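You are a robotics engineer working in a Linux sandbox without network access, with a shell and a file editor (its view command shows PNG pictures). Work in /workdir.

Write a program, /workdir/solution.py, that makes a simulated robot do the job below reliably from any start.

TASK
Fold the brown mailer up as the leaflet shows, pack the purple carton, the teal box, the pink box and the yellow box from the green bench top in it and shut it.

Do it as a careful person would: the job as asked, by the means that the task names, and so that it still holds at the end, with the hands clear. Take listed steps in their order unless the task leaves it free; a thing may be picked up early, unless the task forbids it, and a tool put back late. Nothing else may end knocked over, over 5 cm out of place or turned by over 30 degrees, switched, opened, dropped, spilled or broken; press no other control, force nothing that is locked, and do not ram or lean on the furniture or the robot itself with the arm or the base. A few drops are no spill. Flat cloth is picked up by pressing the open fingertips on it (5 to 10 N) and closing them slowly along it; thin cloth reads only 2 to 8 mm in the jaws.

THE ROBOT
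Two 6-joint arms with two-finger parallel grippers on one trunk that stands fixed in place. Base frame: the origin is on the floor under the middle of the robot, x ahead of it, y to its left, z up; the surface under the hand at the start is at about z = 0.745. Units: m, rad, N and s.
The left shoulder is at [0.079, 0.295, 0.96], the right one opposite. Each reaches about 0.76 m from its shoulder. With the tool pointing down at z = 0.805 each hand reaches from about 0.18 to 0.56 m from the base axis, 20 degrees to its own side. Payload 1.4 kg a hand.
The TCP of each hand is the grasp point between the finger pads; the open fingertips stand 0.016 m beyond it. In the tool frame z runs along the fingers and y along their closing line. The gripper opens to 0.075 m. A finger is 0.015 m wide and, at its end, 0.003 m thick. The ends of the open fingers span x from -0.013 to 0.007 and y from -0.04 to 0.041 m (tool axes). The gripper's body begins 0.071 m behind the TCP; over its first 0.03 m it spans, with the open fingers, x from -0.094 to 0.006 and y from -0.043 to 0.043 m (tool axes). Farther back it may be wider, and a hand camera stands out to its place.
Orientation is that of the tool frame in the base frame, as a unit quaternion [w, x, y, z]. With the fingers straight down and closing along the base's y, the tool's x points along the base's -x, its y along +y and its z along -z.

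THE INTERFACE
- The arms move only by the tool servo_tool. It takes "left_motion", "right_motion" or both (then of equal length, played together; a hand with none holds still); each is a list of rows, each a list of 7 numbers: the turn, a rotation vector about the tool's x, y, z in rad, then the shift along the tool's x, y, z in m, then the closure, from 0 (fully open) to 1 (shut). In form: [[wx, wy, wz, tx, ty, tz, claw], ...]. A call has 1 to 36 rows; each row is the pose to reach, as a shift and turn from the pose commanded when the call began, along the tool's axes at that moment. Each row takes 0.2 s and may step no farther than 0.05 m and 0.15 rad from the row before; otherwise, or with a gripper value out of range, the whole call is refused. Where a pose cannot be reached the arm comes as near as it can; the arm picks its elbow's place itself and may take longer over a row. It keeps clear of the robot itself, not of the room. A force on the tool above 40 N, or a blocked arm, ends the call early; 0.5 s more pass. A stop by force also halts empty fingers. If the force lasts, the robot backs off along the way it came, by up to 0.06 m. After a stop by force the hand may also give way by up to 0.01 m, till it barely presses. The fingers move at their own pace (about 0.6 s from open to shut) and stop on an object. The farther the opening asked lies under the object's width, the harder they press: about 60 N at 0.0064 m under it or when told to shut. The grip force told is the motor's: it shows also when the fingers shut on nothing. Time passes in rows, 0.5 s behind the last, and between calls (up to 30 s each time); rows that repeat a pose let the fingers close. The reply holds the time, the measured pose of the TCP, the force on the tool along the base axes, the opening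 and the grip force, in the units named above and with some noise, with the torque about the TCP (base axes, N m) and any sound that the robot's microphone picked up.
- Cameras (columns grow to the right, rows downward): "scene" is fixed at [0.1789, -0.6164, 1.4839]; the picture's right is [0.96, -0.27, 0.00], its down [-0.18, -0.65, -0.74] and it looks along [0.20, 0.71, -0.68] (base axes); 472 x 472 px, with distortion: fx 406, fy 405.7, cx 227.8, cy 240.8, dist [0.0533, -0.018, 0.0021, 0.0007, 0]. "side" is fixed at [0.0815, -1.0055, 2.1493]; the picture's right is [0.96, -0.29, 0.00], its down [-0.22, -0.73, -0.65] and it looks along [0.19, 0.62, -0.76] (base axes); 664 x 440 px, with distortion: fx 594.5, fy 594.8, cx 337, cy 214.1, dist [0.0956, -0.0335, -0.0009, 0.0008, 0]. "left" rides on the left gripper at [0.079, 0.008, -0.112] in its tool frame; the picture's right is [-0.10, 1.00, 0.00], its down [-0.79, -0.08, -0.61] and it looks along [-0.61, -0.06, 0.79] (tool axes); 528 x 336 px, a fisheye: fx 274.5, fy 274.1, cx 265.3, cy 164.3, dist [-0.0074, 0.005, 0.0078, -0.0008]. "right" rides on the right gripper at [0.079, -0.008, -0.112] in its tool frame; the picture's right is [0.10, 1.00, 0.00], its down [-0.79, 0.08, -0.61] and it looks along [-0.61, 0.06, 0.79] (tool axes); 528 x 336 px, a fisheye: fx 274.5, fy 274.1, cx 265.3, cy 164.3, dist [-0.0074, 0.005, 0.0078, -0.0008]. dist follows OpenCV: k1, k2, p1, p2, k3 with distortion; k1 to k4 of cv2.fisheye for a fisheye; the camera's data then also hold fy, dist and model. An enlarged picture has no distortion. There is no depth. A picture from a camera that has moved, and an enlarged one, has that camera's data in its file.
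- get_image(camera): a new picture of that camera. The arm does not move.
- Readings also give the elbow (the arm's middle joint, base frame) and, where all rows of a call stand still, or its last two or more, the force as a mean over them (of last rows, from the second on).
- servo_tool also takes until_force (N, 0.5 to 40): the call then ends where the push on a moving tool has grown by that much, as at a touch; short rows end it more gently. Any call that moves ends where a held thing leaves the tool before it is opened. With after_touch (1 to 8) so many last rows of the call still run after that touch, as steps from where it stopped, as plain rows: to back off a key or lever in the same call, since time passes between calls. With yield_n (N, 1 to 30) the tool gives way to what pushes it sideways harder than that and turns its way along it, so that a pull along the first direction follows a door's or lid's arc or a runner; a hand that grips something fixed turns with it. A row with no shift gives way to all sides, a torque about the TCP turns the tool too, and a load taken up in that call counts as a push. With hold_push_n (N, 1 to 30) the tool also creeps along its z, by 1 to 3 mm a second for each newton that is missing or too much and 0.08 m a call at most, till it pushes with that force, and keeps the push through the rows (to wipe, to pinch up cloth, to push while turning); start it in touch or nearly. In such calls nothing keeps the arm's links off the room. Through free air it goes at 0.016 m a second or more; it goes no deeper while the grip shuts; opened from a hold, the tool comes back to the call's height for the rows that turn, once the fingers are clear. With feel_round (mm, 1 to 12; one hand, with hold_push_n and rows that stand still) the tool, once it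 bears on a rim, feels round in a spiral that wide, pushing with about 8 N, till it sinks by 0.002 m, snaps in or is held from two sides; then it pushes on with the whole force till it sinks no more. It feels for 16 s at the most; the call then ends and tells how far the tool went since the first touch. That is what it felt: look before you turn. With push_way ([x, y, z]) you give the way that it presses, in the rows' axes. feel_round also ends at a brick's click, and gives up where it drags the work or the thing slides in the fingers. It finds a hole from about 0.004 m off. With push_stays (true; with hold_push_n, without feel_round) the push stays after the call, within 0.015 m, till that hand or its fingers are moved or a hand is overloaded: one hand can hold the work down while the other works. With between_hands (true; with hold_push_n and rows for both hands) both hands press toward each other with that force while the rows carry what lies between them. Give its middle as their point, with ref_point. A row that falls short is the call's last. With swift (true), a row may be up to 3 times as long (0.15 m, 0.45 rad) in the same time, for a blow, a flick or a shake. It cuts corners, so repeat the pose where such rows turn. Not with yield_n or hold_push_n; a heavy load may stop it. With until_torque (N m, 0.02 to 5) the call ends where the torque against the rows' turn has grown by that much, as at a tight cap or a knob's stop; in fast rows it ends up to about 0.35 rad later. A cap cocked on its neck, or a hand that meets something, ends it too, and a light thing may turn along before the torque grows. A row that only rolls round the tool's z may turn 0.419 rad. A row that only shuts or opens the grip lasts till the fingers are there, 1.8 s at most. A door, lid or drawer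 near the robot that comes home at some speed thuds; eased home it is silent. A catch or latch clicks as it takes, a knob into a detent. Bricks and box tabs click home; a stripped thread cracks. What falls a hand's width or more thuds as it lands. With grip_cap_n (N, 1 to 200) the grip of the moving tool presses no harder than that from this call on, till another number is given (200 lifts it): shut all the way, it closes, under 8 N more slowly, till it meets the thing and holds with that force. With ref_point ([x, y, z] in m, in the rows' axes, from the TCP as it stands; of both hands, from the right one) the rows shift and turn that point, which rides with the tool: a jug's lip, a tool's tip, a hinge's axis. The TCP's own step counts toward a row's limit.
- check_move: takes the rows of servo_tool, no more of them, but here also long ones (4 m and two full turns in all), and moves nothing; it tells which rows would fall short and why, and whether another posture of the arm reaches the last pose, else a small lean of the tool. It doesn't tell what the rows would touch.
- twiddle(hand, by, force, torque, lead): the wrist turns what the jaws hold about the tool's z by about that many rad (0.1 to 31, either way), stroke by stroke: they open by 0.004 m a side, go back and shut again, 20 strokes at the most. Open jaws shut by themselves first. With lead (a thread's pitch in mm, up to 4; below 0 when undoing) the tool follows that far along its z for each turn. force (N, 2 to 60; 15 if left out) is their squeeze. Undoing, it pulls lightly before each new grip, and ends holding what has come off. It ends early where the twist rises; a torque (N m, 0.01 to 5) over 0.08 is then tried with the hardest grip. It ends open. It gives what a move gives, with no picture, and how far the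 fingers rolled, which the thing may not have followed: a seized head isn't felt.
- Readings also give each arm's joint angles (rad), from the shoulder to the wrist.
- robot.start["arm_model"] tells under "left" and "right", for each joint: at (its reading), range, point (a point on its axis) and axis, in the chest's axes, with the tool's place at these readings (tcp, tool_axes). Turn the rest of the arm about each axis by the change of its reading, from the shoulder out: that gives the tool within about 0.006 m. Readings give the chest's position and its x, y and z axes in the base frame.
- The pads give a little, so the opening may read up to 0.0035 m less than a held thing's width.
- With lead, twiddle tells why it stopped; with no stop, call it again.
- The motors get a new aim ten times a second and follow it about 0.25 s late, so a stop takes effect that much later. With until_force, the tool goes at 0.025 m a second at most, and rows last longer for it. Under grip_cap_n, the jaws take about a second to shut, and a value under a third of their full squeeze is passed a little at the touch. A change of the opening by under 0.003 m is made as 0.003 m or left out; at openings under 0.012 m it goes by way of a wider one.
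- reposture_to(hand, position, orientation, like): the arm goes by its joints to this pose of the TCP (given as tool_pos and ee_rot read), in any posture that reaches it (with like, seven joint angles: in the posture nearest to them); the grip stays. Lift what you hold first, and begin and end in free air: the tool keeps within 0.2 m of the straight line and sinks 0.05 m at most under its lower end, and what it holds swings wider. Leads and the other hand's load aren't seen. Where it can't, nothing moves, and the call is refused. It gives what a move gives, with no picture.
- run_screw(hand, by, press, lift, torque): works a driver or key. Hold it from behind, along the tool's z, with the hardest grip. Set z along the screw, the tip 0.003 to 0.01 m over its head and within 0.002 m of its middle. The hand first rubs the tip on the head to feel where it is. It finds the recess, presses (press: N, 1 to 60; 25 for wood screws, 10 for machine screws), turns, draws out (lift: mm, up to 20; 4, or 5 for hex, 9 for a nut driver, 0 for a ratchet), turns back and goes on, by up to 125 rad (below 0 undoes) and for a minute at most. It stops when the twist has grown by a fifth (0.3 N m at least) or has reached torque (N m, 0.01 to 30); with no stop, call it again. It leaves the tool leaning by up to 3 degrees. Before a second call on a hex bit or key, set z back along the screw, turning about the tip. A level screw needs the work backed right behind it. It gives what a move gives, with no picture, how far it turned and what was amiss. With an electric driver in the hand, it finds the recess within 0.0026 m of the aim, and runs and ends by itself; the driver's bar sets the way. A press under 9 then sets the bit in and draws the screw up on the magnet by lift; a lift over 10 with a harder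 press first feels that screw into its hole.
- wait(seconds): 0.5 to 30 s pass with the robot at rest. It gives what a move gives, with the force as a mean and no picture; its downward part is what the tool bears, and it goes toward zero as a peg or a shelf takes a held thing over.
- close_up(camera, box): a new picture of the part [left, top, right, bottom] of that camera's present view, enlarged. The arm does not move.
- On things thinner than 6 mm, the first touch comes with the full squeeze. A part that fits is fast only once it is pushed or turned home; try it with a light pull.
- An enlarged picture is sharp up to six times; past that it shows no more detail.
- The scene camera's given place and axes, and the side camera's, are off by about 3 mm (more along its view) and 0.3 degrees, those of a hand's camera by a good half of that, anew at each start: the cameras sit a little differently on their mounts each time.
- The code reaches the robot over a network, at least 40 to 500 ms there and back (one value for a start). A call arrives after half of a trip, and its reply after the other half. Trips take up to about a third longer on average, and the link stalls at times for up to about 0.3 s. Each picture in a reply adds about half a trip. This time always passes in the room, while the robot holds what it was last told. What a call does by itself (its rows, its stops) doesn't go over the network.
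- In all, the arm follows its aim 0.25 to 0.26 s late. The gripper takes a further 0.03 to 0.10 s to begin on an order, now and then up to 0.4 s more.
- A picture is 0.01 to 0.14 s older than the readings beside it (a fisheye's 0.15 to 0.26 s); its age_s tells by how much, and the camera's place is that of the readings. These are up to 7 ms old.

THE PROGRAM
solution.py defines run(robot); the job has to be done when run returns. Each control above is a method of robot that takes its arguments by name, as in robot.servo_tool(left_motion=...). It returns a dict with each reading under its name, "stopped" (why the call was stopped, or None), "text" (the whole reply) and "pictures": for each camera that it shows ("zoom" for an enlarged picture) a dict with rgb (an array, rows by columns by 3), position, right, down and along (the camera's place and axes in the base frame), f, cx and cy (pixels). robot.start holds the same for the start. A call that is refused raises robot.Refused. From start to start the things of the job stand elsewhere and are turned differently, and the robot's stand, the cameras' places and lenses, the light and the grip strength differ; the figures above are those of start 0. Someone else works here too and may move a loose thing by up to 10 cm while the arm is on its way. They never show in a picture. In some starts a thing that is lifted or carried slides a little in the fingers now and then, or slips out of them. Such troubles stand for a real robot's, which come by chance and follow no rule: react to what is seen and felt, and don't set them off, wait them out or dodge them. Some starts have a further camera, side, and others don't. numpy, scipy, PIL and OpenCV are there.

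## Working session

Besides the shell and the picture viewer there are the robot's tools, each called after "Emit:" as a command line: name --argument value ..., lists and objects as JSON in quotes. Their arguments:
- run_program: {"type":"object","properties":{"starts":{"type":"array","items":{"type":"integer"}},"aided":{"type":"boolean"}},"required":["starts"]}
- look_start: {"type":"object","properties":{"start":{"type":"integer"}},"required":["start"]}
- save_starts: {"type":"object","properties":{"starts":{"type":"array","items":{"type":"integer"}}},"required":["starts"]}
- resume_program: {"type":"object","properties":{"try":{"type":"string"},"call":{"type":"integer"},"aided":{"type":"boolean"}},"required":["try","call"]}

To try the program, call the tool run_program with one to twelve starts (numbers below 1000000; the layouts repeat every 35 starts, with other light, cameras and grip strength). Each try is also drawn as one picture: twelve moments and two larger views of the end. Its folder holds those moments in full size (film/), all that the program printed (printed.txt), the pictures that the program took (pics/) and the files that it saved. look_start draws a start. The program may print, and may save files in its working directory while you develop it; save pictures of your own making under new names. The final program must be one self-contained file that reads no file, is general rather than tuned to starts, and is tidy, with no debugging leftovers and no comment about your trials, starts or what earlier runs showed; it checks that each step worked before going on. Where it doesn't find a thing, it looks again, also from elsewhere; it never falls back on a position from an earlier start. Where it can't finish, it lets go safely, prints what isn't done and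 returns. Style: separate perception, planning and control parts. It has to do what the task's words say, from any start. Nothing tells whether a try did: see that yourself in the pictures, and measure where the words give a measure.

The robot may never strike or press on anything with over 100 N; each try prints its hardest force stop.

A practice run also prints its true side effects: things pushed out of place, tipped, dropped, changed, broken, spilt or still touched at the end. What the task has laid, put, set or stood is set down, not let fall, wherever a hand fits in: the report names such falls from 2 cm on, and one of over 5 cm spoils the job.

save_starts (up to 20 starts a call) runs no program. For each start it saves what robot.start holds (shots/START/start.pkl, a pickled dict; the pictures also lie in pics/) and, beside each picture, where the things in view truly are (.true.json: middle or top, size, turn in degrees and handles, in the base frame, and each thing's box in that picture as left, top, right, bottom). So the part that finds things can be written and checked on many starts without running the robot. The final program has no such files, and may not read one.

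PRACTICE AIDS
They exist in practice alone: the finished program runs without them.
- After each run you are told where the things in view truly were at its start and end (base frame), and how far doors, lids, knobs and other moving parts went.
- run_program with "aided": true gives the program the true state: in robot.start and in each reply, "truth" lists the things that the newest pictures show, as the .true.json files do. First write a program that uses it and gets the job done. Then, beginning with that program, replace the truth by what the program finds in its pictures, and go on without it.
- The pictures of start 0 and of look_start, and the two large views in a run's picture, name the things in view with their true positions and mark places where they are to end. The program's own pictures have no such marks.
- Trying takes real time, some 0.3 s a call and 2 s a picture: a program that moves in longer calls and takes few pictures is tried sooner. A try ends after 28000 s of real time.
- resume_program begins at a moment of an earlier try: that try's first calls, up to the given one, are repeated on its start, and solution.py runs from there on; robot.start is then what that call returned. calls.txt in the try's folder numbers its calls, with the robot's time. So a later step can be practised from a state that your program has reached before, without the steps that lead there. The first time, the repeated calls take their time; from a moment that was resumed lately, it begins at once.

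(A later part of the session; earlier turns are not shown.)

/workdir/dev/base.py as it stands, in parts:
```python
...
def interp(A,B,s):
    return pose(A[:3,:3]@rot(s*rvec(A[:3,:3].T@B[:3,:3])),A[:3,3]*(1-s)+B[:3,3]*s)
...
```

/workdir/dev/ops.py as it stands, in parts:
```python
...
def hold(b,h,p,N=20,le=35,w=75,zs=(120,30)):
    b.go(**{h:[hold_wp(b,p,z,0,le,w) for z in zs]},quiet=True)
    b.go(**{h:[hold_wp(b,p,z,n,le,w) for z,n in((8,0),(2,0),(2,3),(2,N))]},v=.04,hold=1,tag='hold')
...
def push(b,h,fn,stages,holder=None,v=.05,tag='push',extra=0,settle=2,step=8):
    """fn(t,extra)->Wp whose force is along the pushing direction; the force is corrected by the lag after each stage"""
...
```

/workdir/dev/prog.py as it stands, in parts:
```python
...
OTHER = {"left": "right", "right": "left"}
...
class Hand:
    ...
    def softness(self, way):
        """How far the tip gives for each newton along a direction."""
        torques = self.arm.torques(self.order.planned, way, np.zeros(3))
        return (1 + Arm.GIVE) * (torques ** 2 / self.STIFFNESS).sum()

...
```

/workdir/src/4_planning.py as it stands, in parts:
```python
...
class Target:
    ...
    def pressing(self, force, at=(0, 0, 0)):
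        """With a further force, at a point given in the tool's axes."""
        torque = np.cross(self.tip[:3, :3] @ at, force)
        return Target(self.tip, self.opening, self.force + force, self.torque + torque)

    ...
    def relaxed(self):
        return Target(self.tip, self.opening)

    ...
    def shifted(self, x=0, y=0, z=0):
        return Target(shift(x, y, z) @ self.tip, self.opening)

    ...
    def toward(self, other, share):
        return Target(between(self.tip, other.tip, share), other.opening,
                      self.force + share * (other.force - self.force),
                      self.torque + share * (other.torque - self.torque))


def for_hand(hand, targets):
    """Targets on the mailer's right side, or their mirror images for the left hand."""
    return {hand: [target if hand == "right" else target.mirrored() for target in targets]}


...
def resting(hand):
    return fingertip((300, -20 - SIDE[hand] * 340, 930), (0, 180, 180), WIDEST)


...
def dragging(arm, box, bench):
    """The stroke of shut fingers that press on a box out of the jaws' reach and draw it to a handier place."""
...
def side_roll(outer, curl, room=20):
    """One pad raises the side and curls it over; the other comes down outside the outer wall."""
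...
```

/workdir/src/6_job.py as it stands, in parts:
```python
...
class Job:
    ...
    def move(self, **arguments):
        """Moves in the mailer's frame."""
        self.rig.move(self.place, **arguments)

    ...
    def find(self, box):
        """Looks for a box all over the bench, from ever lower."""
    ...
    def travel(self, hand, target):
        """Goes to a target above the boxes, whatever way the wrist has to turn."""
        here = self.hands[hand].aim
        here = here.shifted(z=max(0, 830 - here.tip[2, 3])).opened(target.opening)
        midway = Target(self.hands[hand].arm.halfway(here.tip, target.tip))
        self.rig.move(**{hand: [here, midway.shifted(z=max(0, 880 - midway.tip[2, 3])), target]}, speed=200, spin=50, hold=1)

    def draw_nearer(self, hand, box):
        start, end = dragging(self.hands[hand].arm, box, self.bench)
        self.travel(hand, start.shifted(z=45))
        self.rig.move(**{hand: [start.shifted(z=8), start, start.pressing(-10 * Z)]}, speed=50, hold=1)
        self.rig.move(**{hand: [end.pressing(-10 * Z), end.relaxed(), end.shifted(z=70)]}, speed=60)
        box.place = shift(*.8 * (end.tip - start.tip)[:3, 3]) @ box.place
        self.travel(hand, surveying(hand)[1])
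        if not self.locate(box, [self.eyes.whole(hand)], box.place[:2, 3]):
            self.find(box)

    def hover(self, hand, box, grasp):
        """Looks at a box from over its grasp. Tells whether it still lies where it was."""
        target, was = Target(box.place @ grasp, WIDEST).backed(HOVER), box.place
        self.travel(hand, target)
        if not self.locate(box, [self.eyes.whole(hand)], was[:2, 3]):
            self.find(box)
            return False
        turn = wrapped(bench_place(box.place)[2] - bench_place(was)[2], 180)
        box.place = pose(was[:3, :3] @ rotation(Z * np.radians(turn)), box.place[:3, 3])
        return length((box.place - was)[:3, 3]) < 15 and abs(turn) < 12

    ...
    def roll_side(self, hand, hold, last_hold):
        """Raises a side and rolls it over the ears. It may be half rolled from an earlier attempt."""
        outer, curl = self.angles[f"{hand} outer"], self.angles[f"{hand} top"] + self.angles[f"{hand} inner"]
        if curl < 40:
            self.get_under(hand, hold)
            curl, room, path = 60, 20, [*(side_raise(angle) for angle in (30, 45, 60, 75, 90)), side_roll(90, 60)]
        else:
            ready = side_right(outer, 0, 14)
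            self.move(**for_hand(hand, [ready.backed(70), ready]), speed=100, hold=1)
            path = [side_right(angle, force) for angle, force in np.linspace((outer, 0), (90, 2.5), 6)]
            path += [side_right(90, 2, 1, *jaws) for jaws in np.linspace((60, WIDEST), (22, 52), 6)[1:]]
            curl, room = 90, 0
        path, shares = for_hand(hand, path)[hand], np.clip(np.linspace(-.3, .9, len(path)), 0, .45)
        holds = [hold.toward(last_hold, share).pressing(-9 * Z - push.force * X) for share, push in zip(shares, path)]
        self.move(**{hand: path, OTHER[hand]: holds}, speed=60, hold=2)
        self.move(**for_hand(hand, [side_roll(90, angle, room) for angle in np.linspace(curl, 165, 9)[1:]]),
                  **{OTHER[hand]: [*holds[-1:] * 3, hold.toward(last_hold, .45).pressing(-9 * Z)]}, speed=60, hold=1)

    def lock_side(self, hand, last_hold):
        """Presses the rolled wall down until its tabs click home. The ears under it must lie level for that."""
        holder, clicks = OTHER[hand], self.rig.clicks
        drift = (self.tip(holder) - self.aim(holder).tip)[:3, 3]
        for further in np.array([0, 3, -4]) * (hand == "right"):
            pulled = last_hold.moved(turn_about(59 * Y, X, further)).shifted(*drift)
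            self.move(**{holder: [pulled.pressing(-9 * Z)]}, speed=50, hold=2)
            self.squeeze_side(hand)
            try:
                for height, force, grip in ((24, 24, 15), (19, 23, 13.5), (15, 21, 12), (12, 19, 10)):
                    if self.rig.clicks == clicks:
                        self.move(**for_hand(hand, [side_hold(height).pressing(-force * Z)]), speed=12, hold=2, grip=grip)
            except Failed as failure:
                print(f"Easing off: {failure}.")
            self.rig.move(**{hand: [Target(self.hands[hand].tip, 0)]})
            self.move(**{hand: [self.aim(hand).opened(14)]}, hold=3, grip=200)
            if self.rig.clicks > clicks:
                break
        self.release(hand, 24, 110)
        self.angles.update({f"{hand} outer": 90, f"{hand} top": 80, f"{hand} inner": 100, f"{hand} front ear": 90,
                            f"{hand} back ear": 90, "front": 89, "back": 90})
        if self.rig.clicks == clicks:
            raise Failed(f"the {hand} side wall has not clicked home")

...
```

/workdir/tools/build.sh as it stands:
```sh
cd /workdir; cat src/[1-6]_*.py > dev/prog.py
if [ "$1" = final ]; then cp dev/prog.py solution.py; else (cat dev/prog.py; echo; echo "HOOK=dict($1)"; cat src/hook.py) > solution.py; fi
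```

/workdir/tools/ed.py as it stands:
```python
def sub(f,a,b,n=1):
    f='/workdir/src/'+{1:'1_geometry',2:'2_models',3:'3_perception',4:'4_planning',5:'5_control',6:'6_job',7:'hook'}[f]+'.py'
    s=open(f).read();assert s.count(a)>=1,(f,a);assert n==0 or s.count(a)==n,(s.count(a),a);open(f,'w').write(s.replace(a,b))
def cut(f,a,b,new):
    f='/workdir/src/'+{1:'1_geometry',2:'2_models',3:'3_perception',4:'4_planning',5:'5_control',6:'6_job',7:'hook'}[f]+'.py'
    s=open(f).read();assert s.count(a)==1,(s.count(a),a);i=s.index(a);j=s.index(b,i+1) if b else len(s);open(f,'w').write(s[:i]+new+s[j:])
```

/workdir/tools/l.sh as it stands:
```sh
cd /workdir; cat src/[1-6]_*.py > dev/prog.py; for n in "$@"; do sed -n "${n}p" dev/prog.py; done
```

```bash
cd /workdir; python3 - <<'E'
import sys; sys.path.insert(0,'tools')
from ed import *
cut(6,"    def draw_nearer(self, hand, box):","    def hover(",'''    def draw_nearer(self, hand, box):
        self.find(box)
        start, end = dragging(self.hands[hand].arm, box, self.bench)
        self.travel(hand, start.shifted(z=45))
        weight = min(10, 70 / self.hands[hand].softness(Z))
        self.rig.move(**{hand: [start.shifted(z=8), start, start.pressing(-weight * Z)]}, speed=50, hold=1)
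        self.rig.move(**{hand: [end.pressing(-weight * Z), end.relaxed(), end.shifted(z=70)]}, speed=60)
        self.travel(hand, resting(hand))
        self.find(box)

''')
cut(6,"        path, shares = for_hand(hand, path)[hand]","    def lock_side(",'''        # The back wall leans back until the side has come in front of it, and is upright for the last of the curl.
        curls = np.linspace(curl, 165, 9)[1:]
        stages = [(path, np.clip(np.linspace(-.3, .9, len(path)), 0, .45)),
                  ([side_roll(90, angle, room) for angle in curls], np.interp(curls, (100, 125), (.45, 1)))]
        for path, shares in stages:
            path = for_hand(hand, path)[hand]
            holds = [hold.toward(last_hold, share).pressing(-9 * Z - push.force * X) for share, push in zip(shares, path)]
            self.move(**{hand: path, OTHER[hand]: holds}, speed=60, hold=2)

''')
E
sed -n 552,576p src/6_job.py; grep -n "def surveying" -B22 -A8 src/4_planning.py; sh tools/l.sh; timeout 500 python3 -u tools/dry2.py 16 19 | grep -v "the tuck" | tail; sh tools/build.sh "fix=0"
```

```text
        self.move(**{OTHER[hand]: [hold, hold.pressing(-9 * Z)]}, **for_hand(hand, [side_raise(18)]), speed=50, hold=1)

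    def roll_side(self, hand, hold, last_hold):
        """Raises a side and rolls it over the ears. It may be half rolled from an earlier attempt."""
        outer, curl = self.angles[f"{hand} outer"], self.angles[f"{hand} top"] + self.angles[f"{hand} inner"]
        if curl < 40:
            self.get_under(hand, hold)
            curl, room, path = 60, 20, [*(side_raise(angle) for angle in (30, 45, 60, 75, 90)), side_roll(90, 60)]
        else:
            ready = side_right(outer, 0, 14)
            self.move(**for_hand(hand, [ready.backed(70), ready]), speed=100, hold=1)
            path = [side_right(angle, force) for angle, force in np.linspace((outer, 0), (90, 2.5), 6)]
            path += [side_right(90, 2, 1, *jaws) for jaws in np.linspace((60, WIDEST), (22, 52), 6)[1:]]
            curl, room = 90, 0
        # The back wall leans back until the side has come in front of it, and is upright for the last of the curl.
        curls = np.linspace(curl, 165, 9)[1:]
        stages = [(path, np.clip(np.linspace(-.3, .9, len(path)), 0, .45)),
                  ([side_roll(90, angle, room) for angle in curls], np.interp(curls, (100, 125), (.45, 1)))]
        for path, shares in stages:
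            path = for_hand(hand, path)[hand]
            holds = [hold.toward(last_hold, share).pressing(-9 * Z - push.force * X) for share, push in zip(shares, path)]
            self.move(**{hand: path, OTHER[hand]: holds}, speed=60, hold=2)

    def lock_side(self, hand, last_hold):
        """Presses the rolled wall down until its tabs click home. The ears under it must lie level for that."""
64-    point = np.maximum(behind(panel, angles, x, y, gap), (-np.inf, -np.inf, 7))
65-    return fingertip(point, attitude).pressing(force * inward(panel, angles))
66-
67-
68-def pinching(panel, angles, x, y, pointing, face):
69-    """Jaws on both faces of a panel, pointing along a direction of the blank."""
70-    along = unit([*pointing, 0])
71-    axes = np.column_stack([np.cross(face * Z, along), face * Z, along])
72-    return Target(panel_poses(angles)[panel] @ pose(axes, (x, y, 0)), 0)
73-
74-
75-# ---- Where to look from (base frame) -------------------------------------------------
76-
77-def watching(hand):
78-    """Beside the work, with the hand's camera on it."""
79-    return fingertip((315, 15 - SIDE[hand] * 185, 975), (25, -SIDE[hand] * 112, 180), WIDEST)
80-
81-
82-def resting(hand):
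83-    return fingertip((300, -20 - SIDE[hand] * 340, 930), (0, 180, 180), WIDEST)
84-
85-
86:def surveying(hand):
87-    """Places from which one hand sees its half of the bench."""
88-    return [fingertip((x, -SIDE[hand] * y, z), (lean, -SIDE[hand] * azimuth, 180), WIDEST)
89-            for x, y, z, lean, azimuth in ((285, 200, 950, -15, 180), (470, 160, 955, 32, 180),
90-                                           (470, 340, 955, 30, 195), (285, 350, 935, -18, 180))]
91-
92-
93-def calibrating(hand, blank):
94-    """Varied postures from which the hand's camera sees the flat blank."""
16 [53, 117, 110, 60, 132, 138, 158] 511 [130. 620. 650.] yeLpiLpuRpuLteRteL [300 440  30] [ 550  440 -165] [ 470  440 -165] [390 440  15] puLteLpiLyeL fold the lid's flaps and shut it: the lid is not shut
19 [52] 92 [280. 770. 515.] yeLpiLteRteL<p><p><p><p><p><p> clear the boxes out of the way: the purple carton could not be moved
('near left j5', 'turn_back_wall:1850/attempt:1837') 1 [(0.18, 16)]
('near left j5', 'shut:1517/turn_back_wall:1851') 1 [(0.18, 16)]
('near right j4', 'release:1524/turn_back_wall:1857') 1 [(0.13, 16)]
('near left j5', 'turn_back_wall:1858/attempt:1837') 1 [(0.19, 16)]
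('low left', 'turn_back_wall:1858/attempt:1837') 1 [(-10.6, 16)]
('low left', 'turn_back_wall:1861/attempt:1837') 1 [(-5.47, 16)]
('body left', 'release:1524/attempt:1924') 1 [(-7.17, 16)]
('near right j4', 'put_tuck_in:2153/attempt:2098') 1 [(0.19, 16)]
```

Emit:
run_program --starts '[51,89,52,53,55,57,58,59,61,63,64,65]' --aided true

```text
start 51: the program ran to its end; ended at 977 s after 568 calls; force stops 0; side effects: none; picture: runs/087_start51/film.png
truly, at the start (base frame, m): brown mailer middle [0.32, 0.119, 0.746], turned -87.0 degrees; purple carton middle [0.361, -0.211, 0.759], turned -17.0 degrees; brown mailer inside top [0.324, 0.119, 0.748], turned -87.0 degrees; teal box middle [0.437, -0.138, 0.753], turned 0.0 degrees; pink box middle [0.456, 0.396, 0.753], turned 3.0 degrees; yellow box middle [0.358, 0.476, 0.753], turned -116.0 degrees; brown mailer right front ear middle [0.235, -0.008, 0.746], turned to -0.0 degrees (shut 90.0, open 0.0); brown mailer right outer wall middle [0.327, -0.014, 0.746], turned to -0.0 degrees (shut 90.0, open 0.0); brown mailer right wall top middle [0.329, -0.051, 0.746], turned to 0.0 degrees (shut 90.0, open 0.0); brown mailer right inner wall middle [0.331, -0.088, 0.746], turned to 0.0 degrees (shut 90.0, open 0.0); brown mailer right back ear middle [0.418, 0.003, 0.746], turned to 0.0 degrees (shut 90.0, open 0.0); brown mailer front wall middle [0.227, 0.113, 0.746], turned to 0.0 degrees (shut 90.0, open 0.0); brown mailer left wall top middle [0.31, 0.288, 0.746], turned to 0.0 degrees (shut 90.0, open 0.0); brown mailer left outer wall middle [0.312, 0.251, 0.746], turned to -0.0 degrees (shut 90.0, open 0.0); brown mailer left inner wall middle [0.308, 0.325, 0.746], turned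 to 0.0 degrees (shut 90.0, open 0.0); brown mailer left front ear middle [0.221, 0.234, 0.746], turned to -0.0 degrees (shut 90.0, open 0.0)
truly, at the end (base frame, m): brown mailer middle [0.41, -0.009, 0.746], turned -91.0 degrees; purple carton middle [0.453, -0.004, 0.762], turned 179.0 degrees; brown mailer inside top [0.414, -0.01, 0.748], turned -91.0 degrees; teal box middle [0.389, -0.009, 0.756], turned 88.0 degrees; pink box middle [0.395, 0.034, 0.756], turned 89.0 degrees; yellow box middle [0.393, -0.051, 0.756], turned -95.0 degrees; brown mailer right wall top middle [0.408, -0.105, 0.815], turned to 78.3 degrees (shut 90.0, open 0.0); brown mailer left wall top middle [0.412, 0.086, 0.815], turned to 85.2 degrees (shut 90.0, open 0.0); brown mailer right front ear middle [0.375, -0.104, 0.78], turned to 89.5 degrees (shut 90.0, open 0.0); brown mailer right outer wall middle [0.408, -0.108, 0.781], turned to 89.7 degrees (shut 90.0, open 0.0); brown mailer right lid wing middle [0.409, -0.091, 0.787], turned to 103.1 degrees (shut 90.0, open 0.0); brown mailer right inner wall middle [0.408, -0.101, 0.782], turned to 101.0 degrees (shut 90.0, open 0.0); brown mailer left front ear middle [0.379, 0.086, 0.78], turned to 89.5 degrees (shut 90.0, open 0.0); brown mailer left outer wall middle [0.412, 0.089, 0.781], turned to 89.6 degrees (shut 90.0, open 0.0); brown mailer right back ear middle [0.44, -0.105, 0.779], turned to 89.5 degrees (shut 90.0, open 0.0); brown mailer left inner wall middle [0.412, 0.082, 0.782], turned to 94.2 degrees (shut 90.0, open 0.0)
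truly, parts that move: brown mailer right front ear turns from 90 (shut) to 0 (open) degrees: -0 at the start, -7.5 to 163.1 on the way, 89.5 at the end; brown mailer right outer wall turns from 90 (shut) to 0 (open) degrees: -0 at the start, -0 to 91.4 on the way, 89.7 at the end; brown mailer right wall top turns from 90 (shut) to 0 (open) degrees: 0 at the start, 0 to 83.8 on the way, 78.3 at the end; brown mailer right inner wall turns from 90 (shut) to 0 (open) degrees: 0 at the start, 0 to 111.4 on the way, 101 at the end; brown mailer right back ear turns from 90 (shut) to 0 (open) degrees: 0 at the start, -1.1 to 147.9 on the way, 89.5 at the end; brown mailer front wall turns from 90 (shut) to 0 (open) degrees: 0 at the start, 0 to 138.6 on the way, 89.3 at the end; brown mailer left wall top turns from 90 (shut) to 0 (open) degrees: 0 at the start, 0 to 99.3 on the way, 85.2 at the end; brown mailer left outer wall turns from 90 (shut) to 0 (open) degrees: -0 at the start, -0 to 90.4 on the way, 89.6 at the end
Trying again: the purple carton is not in the jaws.

start 89: the program ran to its end; ended at 1007 s after 582 calls; force stops 0; side effects: none; picture: runs/087_start89/film.png
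truly, at the start (base frame, m): brown mailer middle [0.434, -0.046, 0.746], turned -60.0 degrees; purple carton middle [0.734, -0.324, 0.759], turned -156.0 degrees; brown mailer inside top [0.438, -0.044, 0.748], turned -60.0 degrees; teal box middle [0.646, -0.239, 0.753], turned -98.0 degrees; pink box middle [0.555, 0.272, 0.753], turned -33.0 degrees; yellow box middle [0.373, 0.295, 0.753], turned 22.0 degrees; brown mailer right front ear middle [0.415, -0.197, 0.746], turned to -0.0 degrees (shut 90.0, open 0.0); brown mailer front wall middle [0.354, -0.092, 0.746], turned to 0.0 degrees (shut 90.0, open 0.0); brown mailer right outer wall middle [0.5, -0.161, 0.746], turned to -0.0 degrees (shut 90.0, open 0.0); brown mailer right wall top middle [0.519, -0.193, 0.746], turned to 0.0 degrees (shut 90.0, open 0.0); brown mailer left inner wall middle [0.332, 0.133, 0.746], turned to 0.0 degrees (shut 90.0, open 0.0); brown mailer left front ear middle [0.294, 0.014, 0.746], turned to -0.0 degrees (shut 90.0, open 0.0); brown mailer left wall top middle [0.35, 0.102, 0.746], turned to 0.0 degrees (shut 90.0, open 0.0); brown mailer right inner wall middle [0.537, -0.225, 0.746], turned to 0.0 degrees (shut 90.0, open 0.0); brown mailer left outer wall middle [0.368, 0.069, 0.746], turned to -0.0 degrees (shut 90.0, open 0.0); brown mailer right back ear middle [0.574, -0.105, 0.746], turned to 0.0 degrees (shut 90.0, open 0.0)
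truly, at the end (base frame, m): brown mailer middle [0.411, 0.007, 0.746], turned -90.0 degrees; purple carton middle [0.451, 0.007, 0.762], turned 177.0 degrees; brown mailer inside top [0.415, 0.007, 0.748], turned -90.0 degrees; teal box middle [0.392, 0.006, 0.756], turned -89.0 degrees; pink box middle [0.396, 0.048, 0.756], turned -88.0 degrees; yellow box middle [0.394, -0.038, 0.756], turned 85.0 degrees; brown mailer right wall top middle [0.411, -0.089, 0.815], turned to 77.7 degrees (shut 90.0, open 0.0); brown mailer left wall top middle [0.41, 0.102, 0.815], turned to 81.9 degrees (shut 90.0, open 0.0); brown mailer right front ear middle [0.378, -0.089, 0.78], turned to 89.5 degrees (shut 90.0, open 0.0); brown mailer right outer wall middle [0.411, -0.092, 0.781], turned to 89.7 degrees (shut 90.0, open 0.0); brown mailer right lid wing middle [0.412, -0.075, 0.787], turned to 103.1 degrees (shut 90.0, open 0.0); brown mailer right inner wall middle [0.411, -0.085, 0.782], turned to 101.5 degrees (shut 90.0, open 0.0); brown mailer left front ear middle [0.377, 0.101, 0.78], turned to 89.5 degrees (shut 90.0, open 0.0); brown mailer left outer wall middle [0.41, 0.105, 0.781], turned to 89.6 degrees (shut 90.0, open 0.0); brown mailer left inner wall middle [0.41, 0.098, 0.782], turned to 97.5 degrees (shut 90.0, open 0.0); brown mailer left lid wing middle [0.411, 0.088, 0.788], turned to 103.2 degrees (shut 90.0, open 0.0)
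truly, parts that move: brown mailer right front ear turns from 90 (shut) to 0 (open) degrees: -0 at the start, -5 to 162.7 on the way, 89.5 at the end; brown mailer front wall turns from 90 (shut) to 0 (open) degrees: 0 at the start, 0 to 137.3 on the way, 89.2 at the end; brown mailer right outer wall turns from 90 (shut) to 0 (open) degrees: -0 at the start, -0 to 91.8 on the way, 89.7 at the end; brown mailer right wall top turns from 90 (shut) to 0 (open) degrees: 0 at the start, 0 to 82.2 on the way, 77.7 at the end; brown mailer left inner wall turns from 90 (shut) to 0 (open) degrees: 0 at the start, 0 to 109.6 on the way, 97.5 at the end; brown mailer left front ear turns from 90 (shut) to 0 (open) degrees: -0 at the start, -5 to 161.7 on the way, 89.5 at the end; brown mailer left wall top turns from 90 (shut) to 0 (open) degrees: 0 at the start, 0 to 99.2 on the way, 81.9 at the end; brown mailer right inner wall turns from 90 (shut) to 0 (open) degrees: 0 at the start, 0 to 107.1 on the way, 101.5 at the end

start 52: the program ran to its end; ended at 1040 s after 549 calls; force stops 0; side effects: none; picture: runs/087_start52/film.png
truly, at the start (base frame, m): brown mailer middle [0.445, 0.062, 0.746], turned -72.0 degrees; purple carton middle [0.37, -0.15, 0.759], turned -136.0 degrees; brown mailer inside top [0.449, 0.063, 0.748], turned -72.0 degrees; teal box middle [0.633, -0.109, 0.753], turned -151.0 degrees; pink box middle [0.641, 0.345, 0.753], turned 9.0 degrees; yellow box middle [0.555, 0.439, 0.753], turned 161.0 degrees; brown mailer front wall middle [0.357, 0.032, 0.746], turned to 0.0 degrees (shut 90.0, open 0.0); brown mailer right front ear middle [0.397, -0.082, 0.746], turned to -0.0 degrees (shut 90.0, open 0.0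); brown mailer left front ear middle [0.32, 0.148, 0.746], turned to -0.0 degrees (shut 90.0, open 0.0); brown mailer left wall top middle [0.392, 0.223, 0.746], turned to 0.0 degrees (shut 90.0, open 0.0); brown mailer left outer wall middle [0.404, 0.187, 0.746], turned to -0.0 degrees (shut 90.0, open 0.0); brown mailer left inner wall middle [0.38, 0.258, 0.746], turned to 0.0 degrees (shut 90.0, open 0.0); brown mailer right outer wall middle [0.487, -0.064, 0.746], turned to -0.0 degrees (shut 90.0, open 0.0); brown mailer right wall top middle [0.499, -0.1, 0.746], turned to 0.0 degrees (shut 90.0, open 0.0); brown mailer left back ear middle [0.494, 0.206, 0.746], turned to 0.0 degrees (shut 90.0, open 0.0); brown mailer right inner wall middle [0.511, -0.134, 0.746], turned to 0.0 degrees (shut 90.0, open 0.0)
truly, at the end (base frame, m): brown mailer middle [0.409, 0.009, 0.746], turned -86.0 degrees; purple carton middle [0.45, 0.012, 0.762], turned -177.0 degrees; brown mailer inside top [0.413, 0.009, 0.748], turned -86.0 degrees; teal box middle [0.391, 0.007, 0.756], turned -86.0 degrees; pink box middle [0.39, 0.051, 0.756], turned 94.0 degrees; yellow box middle [0.4, -0.035, 0.756], turned 90.0 degrees; brown mailer left wall top middle [0.402, 0.104, 0.815], turned to 81.8 degrees (shut 90.0, open 0.0); brown mailer right wall top middle [0.415, -0.086, 0.815], turned to 77.7 degrees (shut 90.0, open 0.0); brown mailer right front ear middle [0.382, -0.089, 0.779], turned to 89.5 degrees (shut 90.0, open 0.0); brown mailer left front ear middle [0.369, 0.101, 0.779], turned to 89.5 degrees (shut 90.0, open 0.0); brown mailer left outer wall middle [0.402, 0.107, 0.781], turned to 89.6 degrees (shut 90.0, open 0.0); brown mailer left inner wall middle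 [0.402, 0.1, 0.782], turned to 97.5 degrees (shut 90.0, open 0.0); brown mailer left lid wing middle [0.404, 0.09, 0.788], turned to 103.2 degrees (shut 90.0, open 0.0); brown mailer right outer wall middle [0.416, -0.09, 0.781], turned to 89.7 degrees (shut 90.0, open 0.0); brown mailer right inner wall middle [0.415, -0.083, 0.782], turned to 101.6 degrees (shut 90.0, open 0.0); brown mailer right lid wing middle [0.415, -0.072, 0.787], turned to 103.1 degrees (shut 90.0, open 0.0)
truly, parts that move: brown mailer front wall turns from 90 (shut) to 0 (open) degrees: 0 at the start, 0 to 136 on the way, 89.3 at the end; brown mailer right front ear turns from 90 (shut) to 0 (open) degrees: -0 at the start, -3 to 161.1 on the way, 89.5 at the end; brown mailer left front ear turns from 90 (shut) to 0 (open) degrees: -0 at the start, -3 to 162.2 on the way, 89.5 at the end; brown mailer left wall top turns from 90 (shut) to 0 (open) degrees: 0 at the start, 0 to 98.4 on the way, 81.8 at the end; brown mailer left outer wall turns from 90 (shut) to 0 (open) degrees: -0 at the start, -0.1 to 90.4 on the way, 89.6 at the end; brown mailer left inner wall turns from 90 (shut) to 0 (open) degrees: 0 at the start, 0 to 107.4 on the way, 97.5 at the end; brown mailer right outer wall turns from 90 (shut) to 0 (open) degrees: -0 at the start, -0 to 91.9 on the way, 89.7 at the end; brown mailer right wall top turns from 90 (shut) to 0 (open) degrees: 0 at the start, 0 to 80.4 on the way, 77.7 at the end

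start 53: the program ran to its end; ended at 1101 s after 584 calls; force stops 0; side effects: none; picture: runs/087_start53/film.png
truly, at the start (base frame, m): brown mailer middle [0.358, -0.069, 0.746], turned -100.0 degrees; purple carton middle [0.299, -0.351, 0.759], turned 63.0 degrees; brown mailer inside top [0.362, -0.07, 0.748], turned -100.0 degrees; teal box middle [0.422, -0.329, 0.753], turned 67.0 degrees; pink box middle [0.657, 0.113, 0.753], turned -76.0 degrees; yellow box middle [0.346, 0.302, 0.753], turned 87.0 degrees; brown mailer right outer wall middle [0.335, -0.2, 0.746], turned to -0.0 degrees (shut 90.0, open 0.0); brown mailer left front ear middle [0.289, 0.066, 0.746], turned to -0.0 degrees (shut 90.0, open 0.0); brown mailer right wall top middle [0.328, -0.237, 0.746], turned to 0.0 degrees (shut 90.0, open 0.0); brown mailer right back ear middle [0.427, -0.205, 0.746], turned to 0.0 degrees (shut 90.0, open 0.0); brown mailer right inner wall middle [0.322, -0.273, 0.746], turned to 0.0 degrees (shut 90.0, open 0.0); brown mailer right front ear middle [0.247, -0.173, 0.746], turned to -0.0 degrees (shut 90.0, open 0.0); brown mailer front wall middle [0.267, -0.053, 0.746], turned to 0.0 degrees (shut 90.0, open 0.0); brown mailer left outer wall middle [0.382, 0.061, 0.746], turned to -0.0 degrees (shut 90.0, open 0.0); brown mailer left wall top middle [0.388, 0.098, 0.746], turned to 0.0 degrees (shut 90.0, open 0.0); brown mailer back wall middle [0.45, -0.086, 0.746], turned to -0.0 degrees (shut 90.0, open 0.0)
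truly, at the end (base frame, m): brown mailer middle [0.415, -0.009, 0.746], turned -91.0 degrees; purple carton middle [0.458, -0.009, 0.762], turned -1.0 degrees; brown mailer inside top [0.419, -0.009, 0.748], turned -91.0 degrees; teal box middle [0.398, -0.005, 0.756], turned 86.0 degrees; pink box middle [0.4, 0.038, 0.756], turned -94.0 degrees; yellow box middle [0.402, -0.049, 0.756], turned 83.0 degrees; brown mailer right wall top middle [0.414, -0.104, 0.815], turned to 78.0 degrees (shut 90.0, open 0.0); brown mailer left wall top middle [0.416, 0.086, 0.815], turned to 86.8 degrees (shut 90.0, open 0.0); brown mailer right front ear middle [0.381, -0.103, 0.779], turned to 89.5 degrees (shut 90.0, open 0.0); brown mailer right outer wall middle [0.413, -0.107, 0.781], turned to 89.7 degrees (shut 90.0, open 0.0); brown mailer right lid wing middle [0.415, -0.09, 0.787], turned to 103.1 degrees (shut 90.0, open 0.0); brown mailer right inner wall middle [0.414, -0.1, 0.782], turned to 101.2 degrees (shut 90.0, open 0.0); brown mailer left front ear middle [0.383, 0.087, 0.779], turned to 89.5 degrees (shut 90.0, open 0.0); brown mailer left outer wall middle [0.416, 0.09, 0.781], turned to 89.6 degrees (shut 90.0, open 0.0); brown mailer right back ear middle [0.446, -0.104, 0.779], turned to 89.5 degrees (shut 90.0, open 0.0); brown mailer left inner wall middle [0.416, 0.083, 0.781], turned to 92.6 degrees (shut 90.0, open 0.0)
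truly, parts that move: brown mailer right outer wall turns from 90 (shut) to 0 (open) degrees: -0 at the start, -0 to 91.8 on the way, 89.7 at the end; brown mailer left front ear turns from 90 (shut) to 0 (open) degrees: -0 at the start, -7.4 to 155.3 on the way, 89.5 at the end; brown mailer right wall top turns from 90 (shut) to 0 (open) degrees: 0 at the start, 0 to 83 on the way, 78 at the end; brown mailer right back ear turns from 90 (shut) to 0 (open) degrees: 0 at the start, -1.1 to 157.6 on the way, 89.5 at the end; brown mailer right inner wall turns from 90 (shut) to 0 (open) degrees: 0 at the start, 0 to 110.5 on the way, 101.2 at the end; brown mailer right front ear turns from 90 (shut) to 0 (open) degrees: -0 at the start, -7.4 to 159.5 on the way, 89.5 at the end; brown mailer front wall turns from 90 (shut) to 0 (open) degrees: 0 at the start, 0 to 138.5 on the way, 89.3 at the end; brown mailer left outer wall turns from 90 (shut) to 0 (open) degrees: -0 at the start, -0 to 90.4 on the way, 89.6 at the end
Trying again: the yellow box is not in the jaws.

start 55: the program ran to its end; ended at 1096 s after 558 calls; force stops 0; side effects: none; picture: runs/087_start55/film.png
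truly, at the start (base frame, m): brown mailer middle [0.464, 0.114, 0.746], turned -84.0 degrees; purple carton middle [0.407, -0.202, 0.759], turned 76.0 degrees; brown mailer inside top [0.468, 0.115, 0.748], turned -84.0 degrees; teal box middle [0.658, -0.095, 0.753], turned -136.0 degrees; pink box middle [0.584, 0.352, 0.753], turned -18.0 degrees; yellow box middle [0.467, 0.416, 0.753], turned 24.0 degrees; brown mailer right front ear middle [0.385, -0.015, 0.746], turned to -0.0 degrees (shut 90.0, open 0.0); brown mailer front wall middle [0.372, 0.105, 0.746], turned to 0.0 degrees (shut 90.0, open 0.0); brown mailer right outer wall middle [0.478, -0.018, 0.746], turned to -0.0 degrees (shut 90.0, open 0.0); brown mailer right wall top middle [0.481, -0.055, 0.746], turned to 0.0 degrees (shut 90.0, open 0.0); brown mailer right inner wall middle [0.485, -0.091, 0.746], turned to 0.0 degrees (shut 90.0, open 0.0); brown mailer left front ear middle [0.361, 0.226, 0.746], turned to -0.0 degrees (shut 90.0, open 0.0); brown mailer right back ear middle [0.568, 0.003, 0.746], turned to 0.0 degrees (shut 90.0, open 0.0); brown mailer left inner wall middle [0.444, 0.32, 0.746], turned to 0.0 degrees (shut 90.0, open 0.0); brown mailer back wall middle [0.557, 0.123, 0.746], turned to -0.0 degrees (shut 90.0, open 0.0); brown mailer left outer wall middle [0.451, 0.246, 0.746], turned to -0.0 degrees (shut 90.0, open 0.0)
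truly, at the end (base frame, m): brown mailer middle [0.409, 0.001, 0.746], turned -88.0 degrees; purple carton middle [0.452, 0.005, 0.762], turned 2.0 degrees; brown mailer inside top [0.413, 0.001, 0.748], turned -88.0 degrees; teal box middle [0.392, -0.001, 0.756], turned -90.0 degrees; pink box middle [0.394, 0.043, 0.756], turned -89.0 degrees; yellow box middle [0.396, -0.044, 0.756], turned 86.0 degrees; brown mailer right wall top middle [0.413, -0.094, 0.815], turned to 77.8 degrees (shut 90.0, open 0.0); brown mailer left wall top middle [0.405, 0.096, 0.815], turned to 81.7 degrees (shut 90.0, open 0.0); brown mailer right front ear middle [0.38, -0.096, 0.779], turned to 89.5 degrees (shut 90.0, open 0.0); brown mailer left front ear middle [0.372, 0.094, 0.779], turned to 89.5 degrees (shut 90.0, open 0.0); brown mailer right outer wall middle [0.413, -0.098, 0.781], turned to 89.7 degrees (shut 90.0, open 0.0); brown mailer right lid wing middle [0.414, -0.08, 0.787], turned to 103.1 degrees (shut 90.0, open 0.0); brown mailer right inner wall middle [0.413, -0.091, 0.782], turned to 101.4 degrees (shut 90.0, open 0.0); brown mailer left outer wall middle [0.405, 0.099, 0.781], turned to 89.7 degrees (shut 90.0, open 0.0); brown mailer left inner wall middle [0.405, 0.092, 0.782], turned to 97.6 degrees (shut 90.0, open 0.0); brown mailer left lid wing middle [0.407, 0.082, 0.788], turned to 103.2 degrees (shut 90.0, open 0.0)
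truly, parts that move: brown mailer right front ear turns from 90 (shut) to 0 (open) degrees: -0 at the start, -4.8 to 160.4 on the way, 89.5 at the end; brown mailer front wall turns from 90 (shut) to 0 (open) degrees: 0 at the start, 0 to 137.2 on the way, 89.3 at the end; brown mailer right outer wall turns from 90 (shut) to 0 (open) degrees: -0 at the start, -0 to 91.4 on the way, 89.7 at the end; brown mailer right wall top turns from 90 (shut) to 0 (open) degrees: 0 at the start, 0 to 80.2 on the way, 77.8 at the end; brown mailer right inner wall turns from 90 (shut) to 0 (open) degrees: 0 at the start, 0 to 107.6 on the way, 101.4 at the end; brown mailer left front ear turns from 90 (shut) to 0 (open) degrees: -0 at the start, -4.8 to 159.5 on the way, 89.5 at the end; brown mailer right back ear turns from 90 (shut) to 0 (open) degrees: 0 at the start, -1.1 to 150.3 on the way, 89.5 at the end; brown mailer left inner wall turns from 90 (shut) to 0 (open) degrees: 0 at the start, -0.1 to 109 on the way, 97.6 at the end

start 57: the program ran to its end; ended at 1135 s after 573 calls; force stops 0; side effects: none; picture: runs/087_start57/film.png
truly, at the start (base frame, m): brown mailer middle [0.437, -0.048, 0.746], turned -65.0 degrees; purple carton middle [0.385, -0.328, 0.759], turned -116.0 degrees; brown mailer inside top [0.44, -0.047, 0.748], turned -65.0 degrees; teal box middle [0.534, -0.378, 0.753], turned 170.0 degrees; pink box middle [0.537, 0.318, 0.753], turned -122.0 degrees; yellow box middle [0.455, 0.258, 0.753], turned -90.0 degrees; brown mailer left front ear middle [0.302, 0.023, 0.746], turned to -0.0 degrees (shut 90.0, open 0.0); brown mailer left wall top middle [0.365, 0.106, 0.746], turned to 0.0 degrees (shut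 90.0, open 0.0); brown mailer left outer wall middle [0.38, 0.072, 0.746], turned to -0.0 degrees (shut 90.0, open 0.0); brown mailer left inner wall middle [0.349, 0.139, 0.746], turned to 0.0 degrees (shut 90.0, open 0.0); brown mailer front wall middle [0.353, -0.088, 0.746], turned to 0.0 degrees (shut 90.0, open 0.0); brown mailer right front ear middle [0.405, -0.197, 0.746], turned to -0.0 degrees (shut 90.0, open 0.0); brown mailer left back ear middle [0.468, 0.1, 0.746], turned to 0.0 degrees (shut 90.0, open 0.0); brown mailer right outer wall middle [0.493, -0.168, 0.746], turned to -0.0 degrees (shut 90.0, open 0.0); brown mailer right wall top middle [0.509, -0.202, 0.746], turned to 0.0 degrees (shut 90.0, open 0.0); brown mailer back wall middle [0.521, -0.009, 0.746], turned to -0.0 degrees (shut 90.0, open 0.0)
truly, at the end (base frame, m): brown mailer middle [0.407, 0.0, 0.746], turned -91.0 degrees; purple carton middle [0.45, 0.004, 0.762], turned 179.0 degrees; brown mailer inside top [0.411, 0.0, 0.748], turned -91.0 degrees; teal box middle [0.388, 0.003, 0.756], turned -94.0 degrees; pink box middle [0.389, 0.046, 0.756], turned -94.0 degrees; yellow box middle [0.392, -0.043, 0.756], turned -96.0 degrees; brown mailer right wall top middle [0.406, -0.095, 0.815], turned to 77.1 degrees (shut 90.0, open 0.0); brown mailer left wall top middle [0.408, 0.095, 0.815], turned to 85.5 degrees (shut 90.0, open 0.0); brown mailer right front ear middle [0.373, -0.095, 0.78], turned to 89.5 degrees (shut 90.0, open 0.0); brown mailer right outer wall middle [0.406, -0.098, 0.781], turned to 89.7 degrees (shut 90.0, open 0.0); brown mailer right lid wing middle [0.407, -0.081, 0.787], turned to 103.1 degrees (shut 90.0, open 0.0); brown mailer right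 inner wall middle [0.406, -0.091, 0.783], turned to 102.2 degrees (shut 90.0, open 0.0); brown mailer left front ear middle [0.375, 0.096, 0.78], turned to 89.5 degrees (shut 90.0, open 0.0); brown mailer left outer wall middle [0.408, 0.099, 0.781], turned to 89.6 degrees (shut 90.0, open 0.0); brown mailer left inner wall middle [0.408, 0.091, 0.782], turned to 93.9 degrees (shut 90.0, open 0.0); brown mailer left lid wing middle [0.409, 0.081, 0.788], turned to 103.2 degrees (shut 90.0, open 0.0)
truly, parts that move: brown mailer left front ear turns from 90 (shut) to 0 (open) degrees: -0 at the start, -4.8 to 161.8 on the way, 89.5 at the end; brown mailer left wall top turns from 90 (shut) to 0 (open) degrees: 0 at the start, 0 to 98.8 on the way, 85.5 at the end; brown mailer left outer wall turns from 90 (shut) to 0 (open) degrees: -0 at the start, -0 to 90.4 on the way, 89.6 at the end; brown mailer left inner wall turns from 90 (shut) to 0 (open) degrees: 0 at the start, -0.1 to 106.1 on the way, 93.9 at the end; brown mailer front wall turns from 90 (shut) to 0 (open) degrees: 0 at the start, 0 to 137.2 on the way, 89.3 at the end; brown mailer right front ear turns from 90 (shut) to 0 (open) degrees: -0 at the start, -4.8 to 165.8 on the way, 89.5 at the end; brown mailer left back ear turns from 90 (shut) to 0 (open) degrees: 0 at the start, -3 to 146 on the way, 89.5 at the end; brown mailer right outer wall turns from 90 (shut) to 0 (open) degrees: -0 at the start, -0 to 92.3 on the way, 89.7 at the end

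start 58: the program ran to its end; ended at 964 s after 560 calls; force stops 0; side effects: none; picture: runs/087_start58/film.png
truly, at the start (base frame, m): brown mailer middle [0.318, 0.058, 0.746], turned -88.0 degrees; purple carton middle [0.292, -0.268, 0.759], turned 150.0 degrees; brown mailer inside top [0.322, 0.058, 0.748], turned -88.0 degrees; teal box middle [0.536, -0.151, 0.753], turned -123.0 degrees; pink box middle [0.264, 0.42, 0.753], turned 70.0 degrees; yellow box middle [0.518, 0.377, 0.753], turned 175.0 degrees; brown mailer right front ear middle [0.232, -0.067, 0.746], turned to -0.0 degrees (shut 90.0, open 0.0); brown mailer right outer wall middle [0.324, -0.075, 0.746], turned to -0.0 degrees (shut 90.0, open 0.0); brown mailer right wall top middle [0.325, -0.112, 0.746], turned to 0.0 degrees (shut 90.0, open 0.0); brown mailer front wall middle [0.226, 0.054, 0.746], turned to 0.0 degrees (shut 90.0, open 0.0); brown mailer right inner wall middle [0.327, -0.149, 0.746], turned to 0.0 degrees (shut 90.0, open 0.0); brown mailer left wall top middle [0.312, 0.228, 0.746], turned to 0.0 degrees (shut 90.0, open 0.0); brown mailer left inner wall middle [0.31, 0.264, 0.746], turned to 0.0 degrees (shut 90.0, open 0.0); brown mailer left outer wall middle [0.313, 0.19, 0.746], turned to -0.0 degrees (shut 90.0, open 0.0); brown mailer right back ear middle [0.415, -0.06, 0.746], turned to 0.0 degrees (shut 90.0, open 0.0); brown mailer left back ear middle [0.405, 0.183, 0.746], turned to 0.0 degrees (shut 90.0, open 0.0)
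truly, at the end (base frame, m): brown mailer middle [0.414, 0.005, 0.746], turned -88.0 degrees; purple carton middle [0.456, 0.005, 0.762], turned 2.0 degrees; brown mailer inside top [0.418, 0.005, 0.748], turned -88.0 degrees; teal box middle [0.389, 0.005, 0.756], turned -91.0 degrees; pink box middle [0.395, 0.047, 0.756], turned 89.0 degrees; yellow box middle [0.403, -0.037, 0.756], turned -94.0 degrees; brown mailer right wall top middle [0.417, -0.09, 0.815], turned to 77.6 degrees (shut 90.0, open 0.0); brown mailer left wall top middle [0.411, 0.1, 0.815], turned to 83.2 degrees (shut 90.0, open 0.0); brown mailer right front ear middle [0.384, -0.091, 0.779], turned to 89.5 degrees (shut 90.0, open 0.0); brown mailer right outer wall middle [0.417, -0.094, 0.781], turned to 89.7 degrees (shut 90.0, open 0.0); brown mailer right inner wall middle [0.417, -0.086, 0.782], turned to 101.7 degrees (shut 90.0, open 0.0); brown mailer right lid wing middle [0.417, -0.076, 0.787], turned to 103.1 degrees (shut 90.0, open 0.0); brown mailer left front ear middle [0.378, 0.099, 0.779], turned to 89.5 degrees (shut 90.0, open 0.0); brown mailer left outer wall middle [0.41, 0.103, 0.781], turned to 89.6 degrees (shut 90.0, open 0.0); brown mailer left inner wall middle [0.411, 0.096, 0.782], turned to 96.2 degrees (shut 90.0, open 0.0); brown mailer left lid wing middle [0.412, 0.086, 0.788], turned to 103.2 degrees (shut 90.0, open 0.0)
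truly, parts that move: brown mailer right front ear turns from 90 (shut) to 0 (open) degrees: -0 at the start, -7 to 161.1 on the way, 89.5 at the end; brown mailer right outer wall turns from 90 (shut) to 0 (open) degrees: -0 at the start, -0 to 91.7 on the way, 89.7 at the end; brown mailer right wall top turns from 90 (shut) to 0 (open) degrees: 0 at the start, 0 to 80.7 on the way, 77.6 at the end; brown mailer front wall turns from 90 (shut) to 0 (open) degrees: 0 at the start, 0 to 138.4 on the way, 89.3 at the end; brown mailer right inner wall turns from 90 (shut) to 0 (open) degrees: 0 at the start, 0 to 108.8 on the way, 101.7 at the end; brown mailer left wall top turns from 90 (shut) to 0 (open) degrees: 0 at the start, 0 to 98.3 on the way, 83.2 at the end; brown mailer left inner wall turns from 90 (shut) to 0 (open) degrees: 0 at the start, -0.1 to 108.3 on the way, 96.2 at the end; brown mailer left outer wall turns from 90 (shut) to 0 (open) degrees: -0 at the start, -0 to 90.4 on the way, 89.6 at the end

start 59: the program ran to its end; ended at 1011 s after 581 calls; force stops 1, the hardest at 40 N; side effects: none; picture: runs/087_start59/film.png
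truly, at the start (base frame, m): brown mailer middle [0.458, -0.006, 0.746], turned -87.0 degrees; purple carton middle [0.341, -0.218, 0.759], turned -82.0 degrees; brown mailer inside top [0.462, -0.006, 0.748], turned -87.0 degrees; teal box middle [0.63, -0.205, 0.753], turned -29.0 degrees; pink box middle [0.526, 0.39, 0.753], turned -1.0 degrees; yellow box middle [0.625, 0.235, 0.753], turned 108.0 degrees; brown mailer right front ear middle [0.373, -0.133, 0.746], turned to -0.0 degrees (shut 90.0, open 0.0); brown mailer front wall middle [0.366, -0.011, 0.746], turned to 0.0 degrees (shut 90.0, open 0.0); brown mailer left front ear middle [0.36, 0.11, 0.746], turned to -0.0 degrees (shut 90.0, open 0.0); brown mailer right outer wall middle [0.465, -0.139, 0.746], turned to -0.0 degrees (shut 90.0, open 0.0); brown mailer right wall top middle [0.467, -0.176, 0.746], turned to 0.0 degrees (shut 90.0, open 0.0); brown mailer right inner wall middle [0.469, -0.213, 0.746], turned to 0.0 degrees (shut 90.0, open 0.0); brown mailer left outer wall middle [0.451, 0.126, 0.746], turned to -0.0 degrees (shut 90.0, open 0.0); brown mailer left wall top middle [0.449, 0.163, 0.746], turned to 0.0 degrees (shut 90.0, open 0.0); brown mailer left inner wall middle [0.447, 0.2, 0.746], turned to 0.0 degrees (shut 90.0, open 0.0); brown mailer right back ear middle [0.556, -0.123, 0.746], turned to 0.0 degrees (shut 90.0, open 0.0)
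truly, at the end (base frame, m): brown mailer middle [0.407, 0.0, 0.746], turned -88.0 degrees; purple carton middle [0.449, 0.007, 0.762], turned -178.0 degrees; brown mailer inside top [0.411, 0.0, 0.748], turned -88.0 degrees; teal box middle [0.39, 0.0, 0.756], turned -90.0 degrees; pink box middle [0.39, 0.043, 0.756], turned -91.0 degrees; yellow box middle [0.396, -0.042, 0.756], turned 89.0 degrees; brown mailer right wall top middle [0.41, -0.095, 0.815], turned to 79.8 degrees (shut 90.0, open 0.0); brown mailer left wall top middle [0.404, 0.095, 0.815], turned to 86.3 degrees (shut 90.0, open 0.0); brown mailer right front ear middle [0.377, -0.096, 0.78], turned to 89.5 degrees (shut 90.0, open 0.0); brown mailer right outer wall middle [0.41, -0.098, 0.781], turned to 89.7 degrees (shut 90.0, open 0.0); brown mailer left front ear middle [0.371, 0.094, 0.78], turned to 89.5 degrees (shut 90.0, open 0.0); brown mailer right lid wing middle [0.411, -0.081, 0.787], turned to 103.0 degrees (shut 90.0, open 0.0); brown mailer right inner wall middle [0.41, -0.091, 0.782], turned to 99.5 degrees (shut 90.0, open 0.0); brown mailer left outer wall middle [0.404, 0.099, 0.781], turned to 89.6 degrees (shut 90.0, open 0.0); brown mailer left inner wall middle [0.404, 0.091, 0.781], turned to 93.1 degrees (shut 90.0, open 0.0); brown mailer left lid wing middle [0.405, 0.081, 0.788], turned to 103.2 degrees (shut 90.0, open 0.0)
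truly, parts that move: brown mailer right front ear turns from 90 (shut) to 0 (open) degrees: -0 at the start, -9.6 to 160.7 on the way, 89.5 at the end; brown mailer front wall turns from 90 (shut) to 0 (open) degrees: 0 at the start, 0 to 139.6 on the way, 89.2 at the end; brown mailer left front ear turns from 90 (shut) to 0 (open) degrees: -0 at the start, -9.6 to 161.4 on the way, 89.5 at the end; brown mailer right outer wall turns from 90 (shut) to 0 (open) degrees: -0 at the start, -0 to 91.3 on the way, 89.7 at the end; brown mailer right wall top turns from 90 (shut) to 0 (open) degrees: 0 at the start, 0 to 89.5 on the way, 79.8 at the end; brown mailer right inner wall turns from 90 (shut) to 0 (open) degrees: 0 at the start, 0 to 104.8 on the way, 99.5 at the end; brown mailer left outer wall turns from 90 (shut) to 0 (open) degrees: -0 at the start, -0 to 90.4 on the way, 89.6 at the end; brown mailer left wall top turns from 90 (shut) to 0 (open) degrees: 0 at the start, 0 to 98.6 on the way, 86.3 at the end

start 61: the program ran to its end; ended at 986 s after 565 calls; force stops 1, the hardest at 40 N; side effects: none; picture: runs/087_start61/film.png
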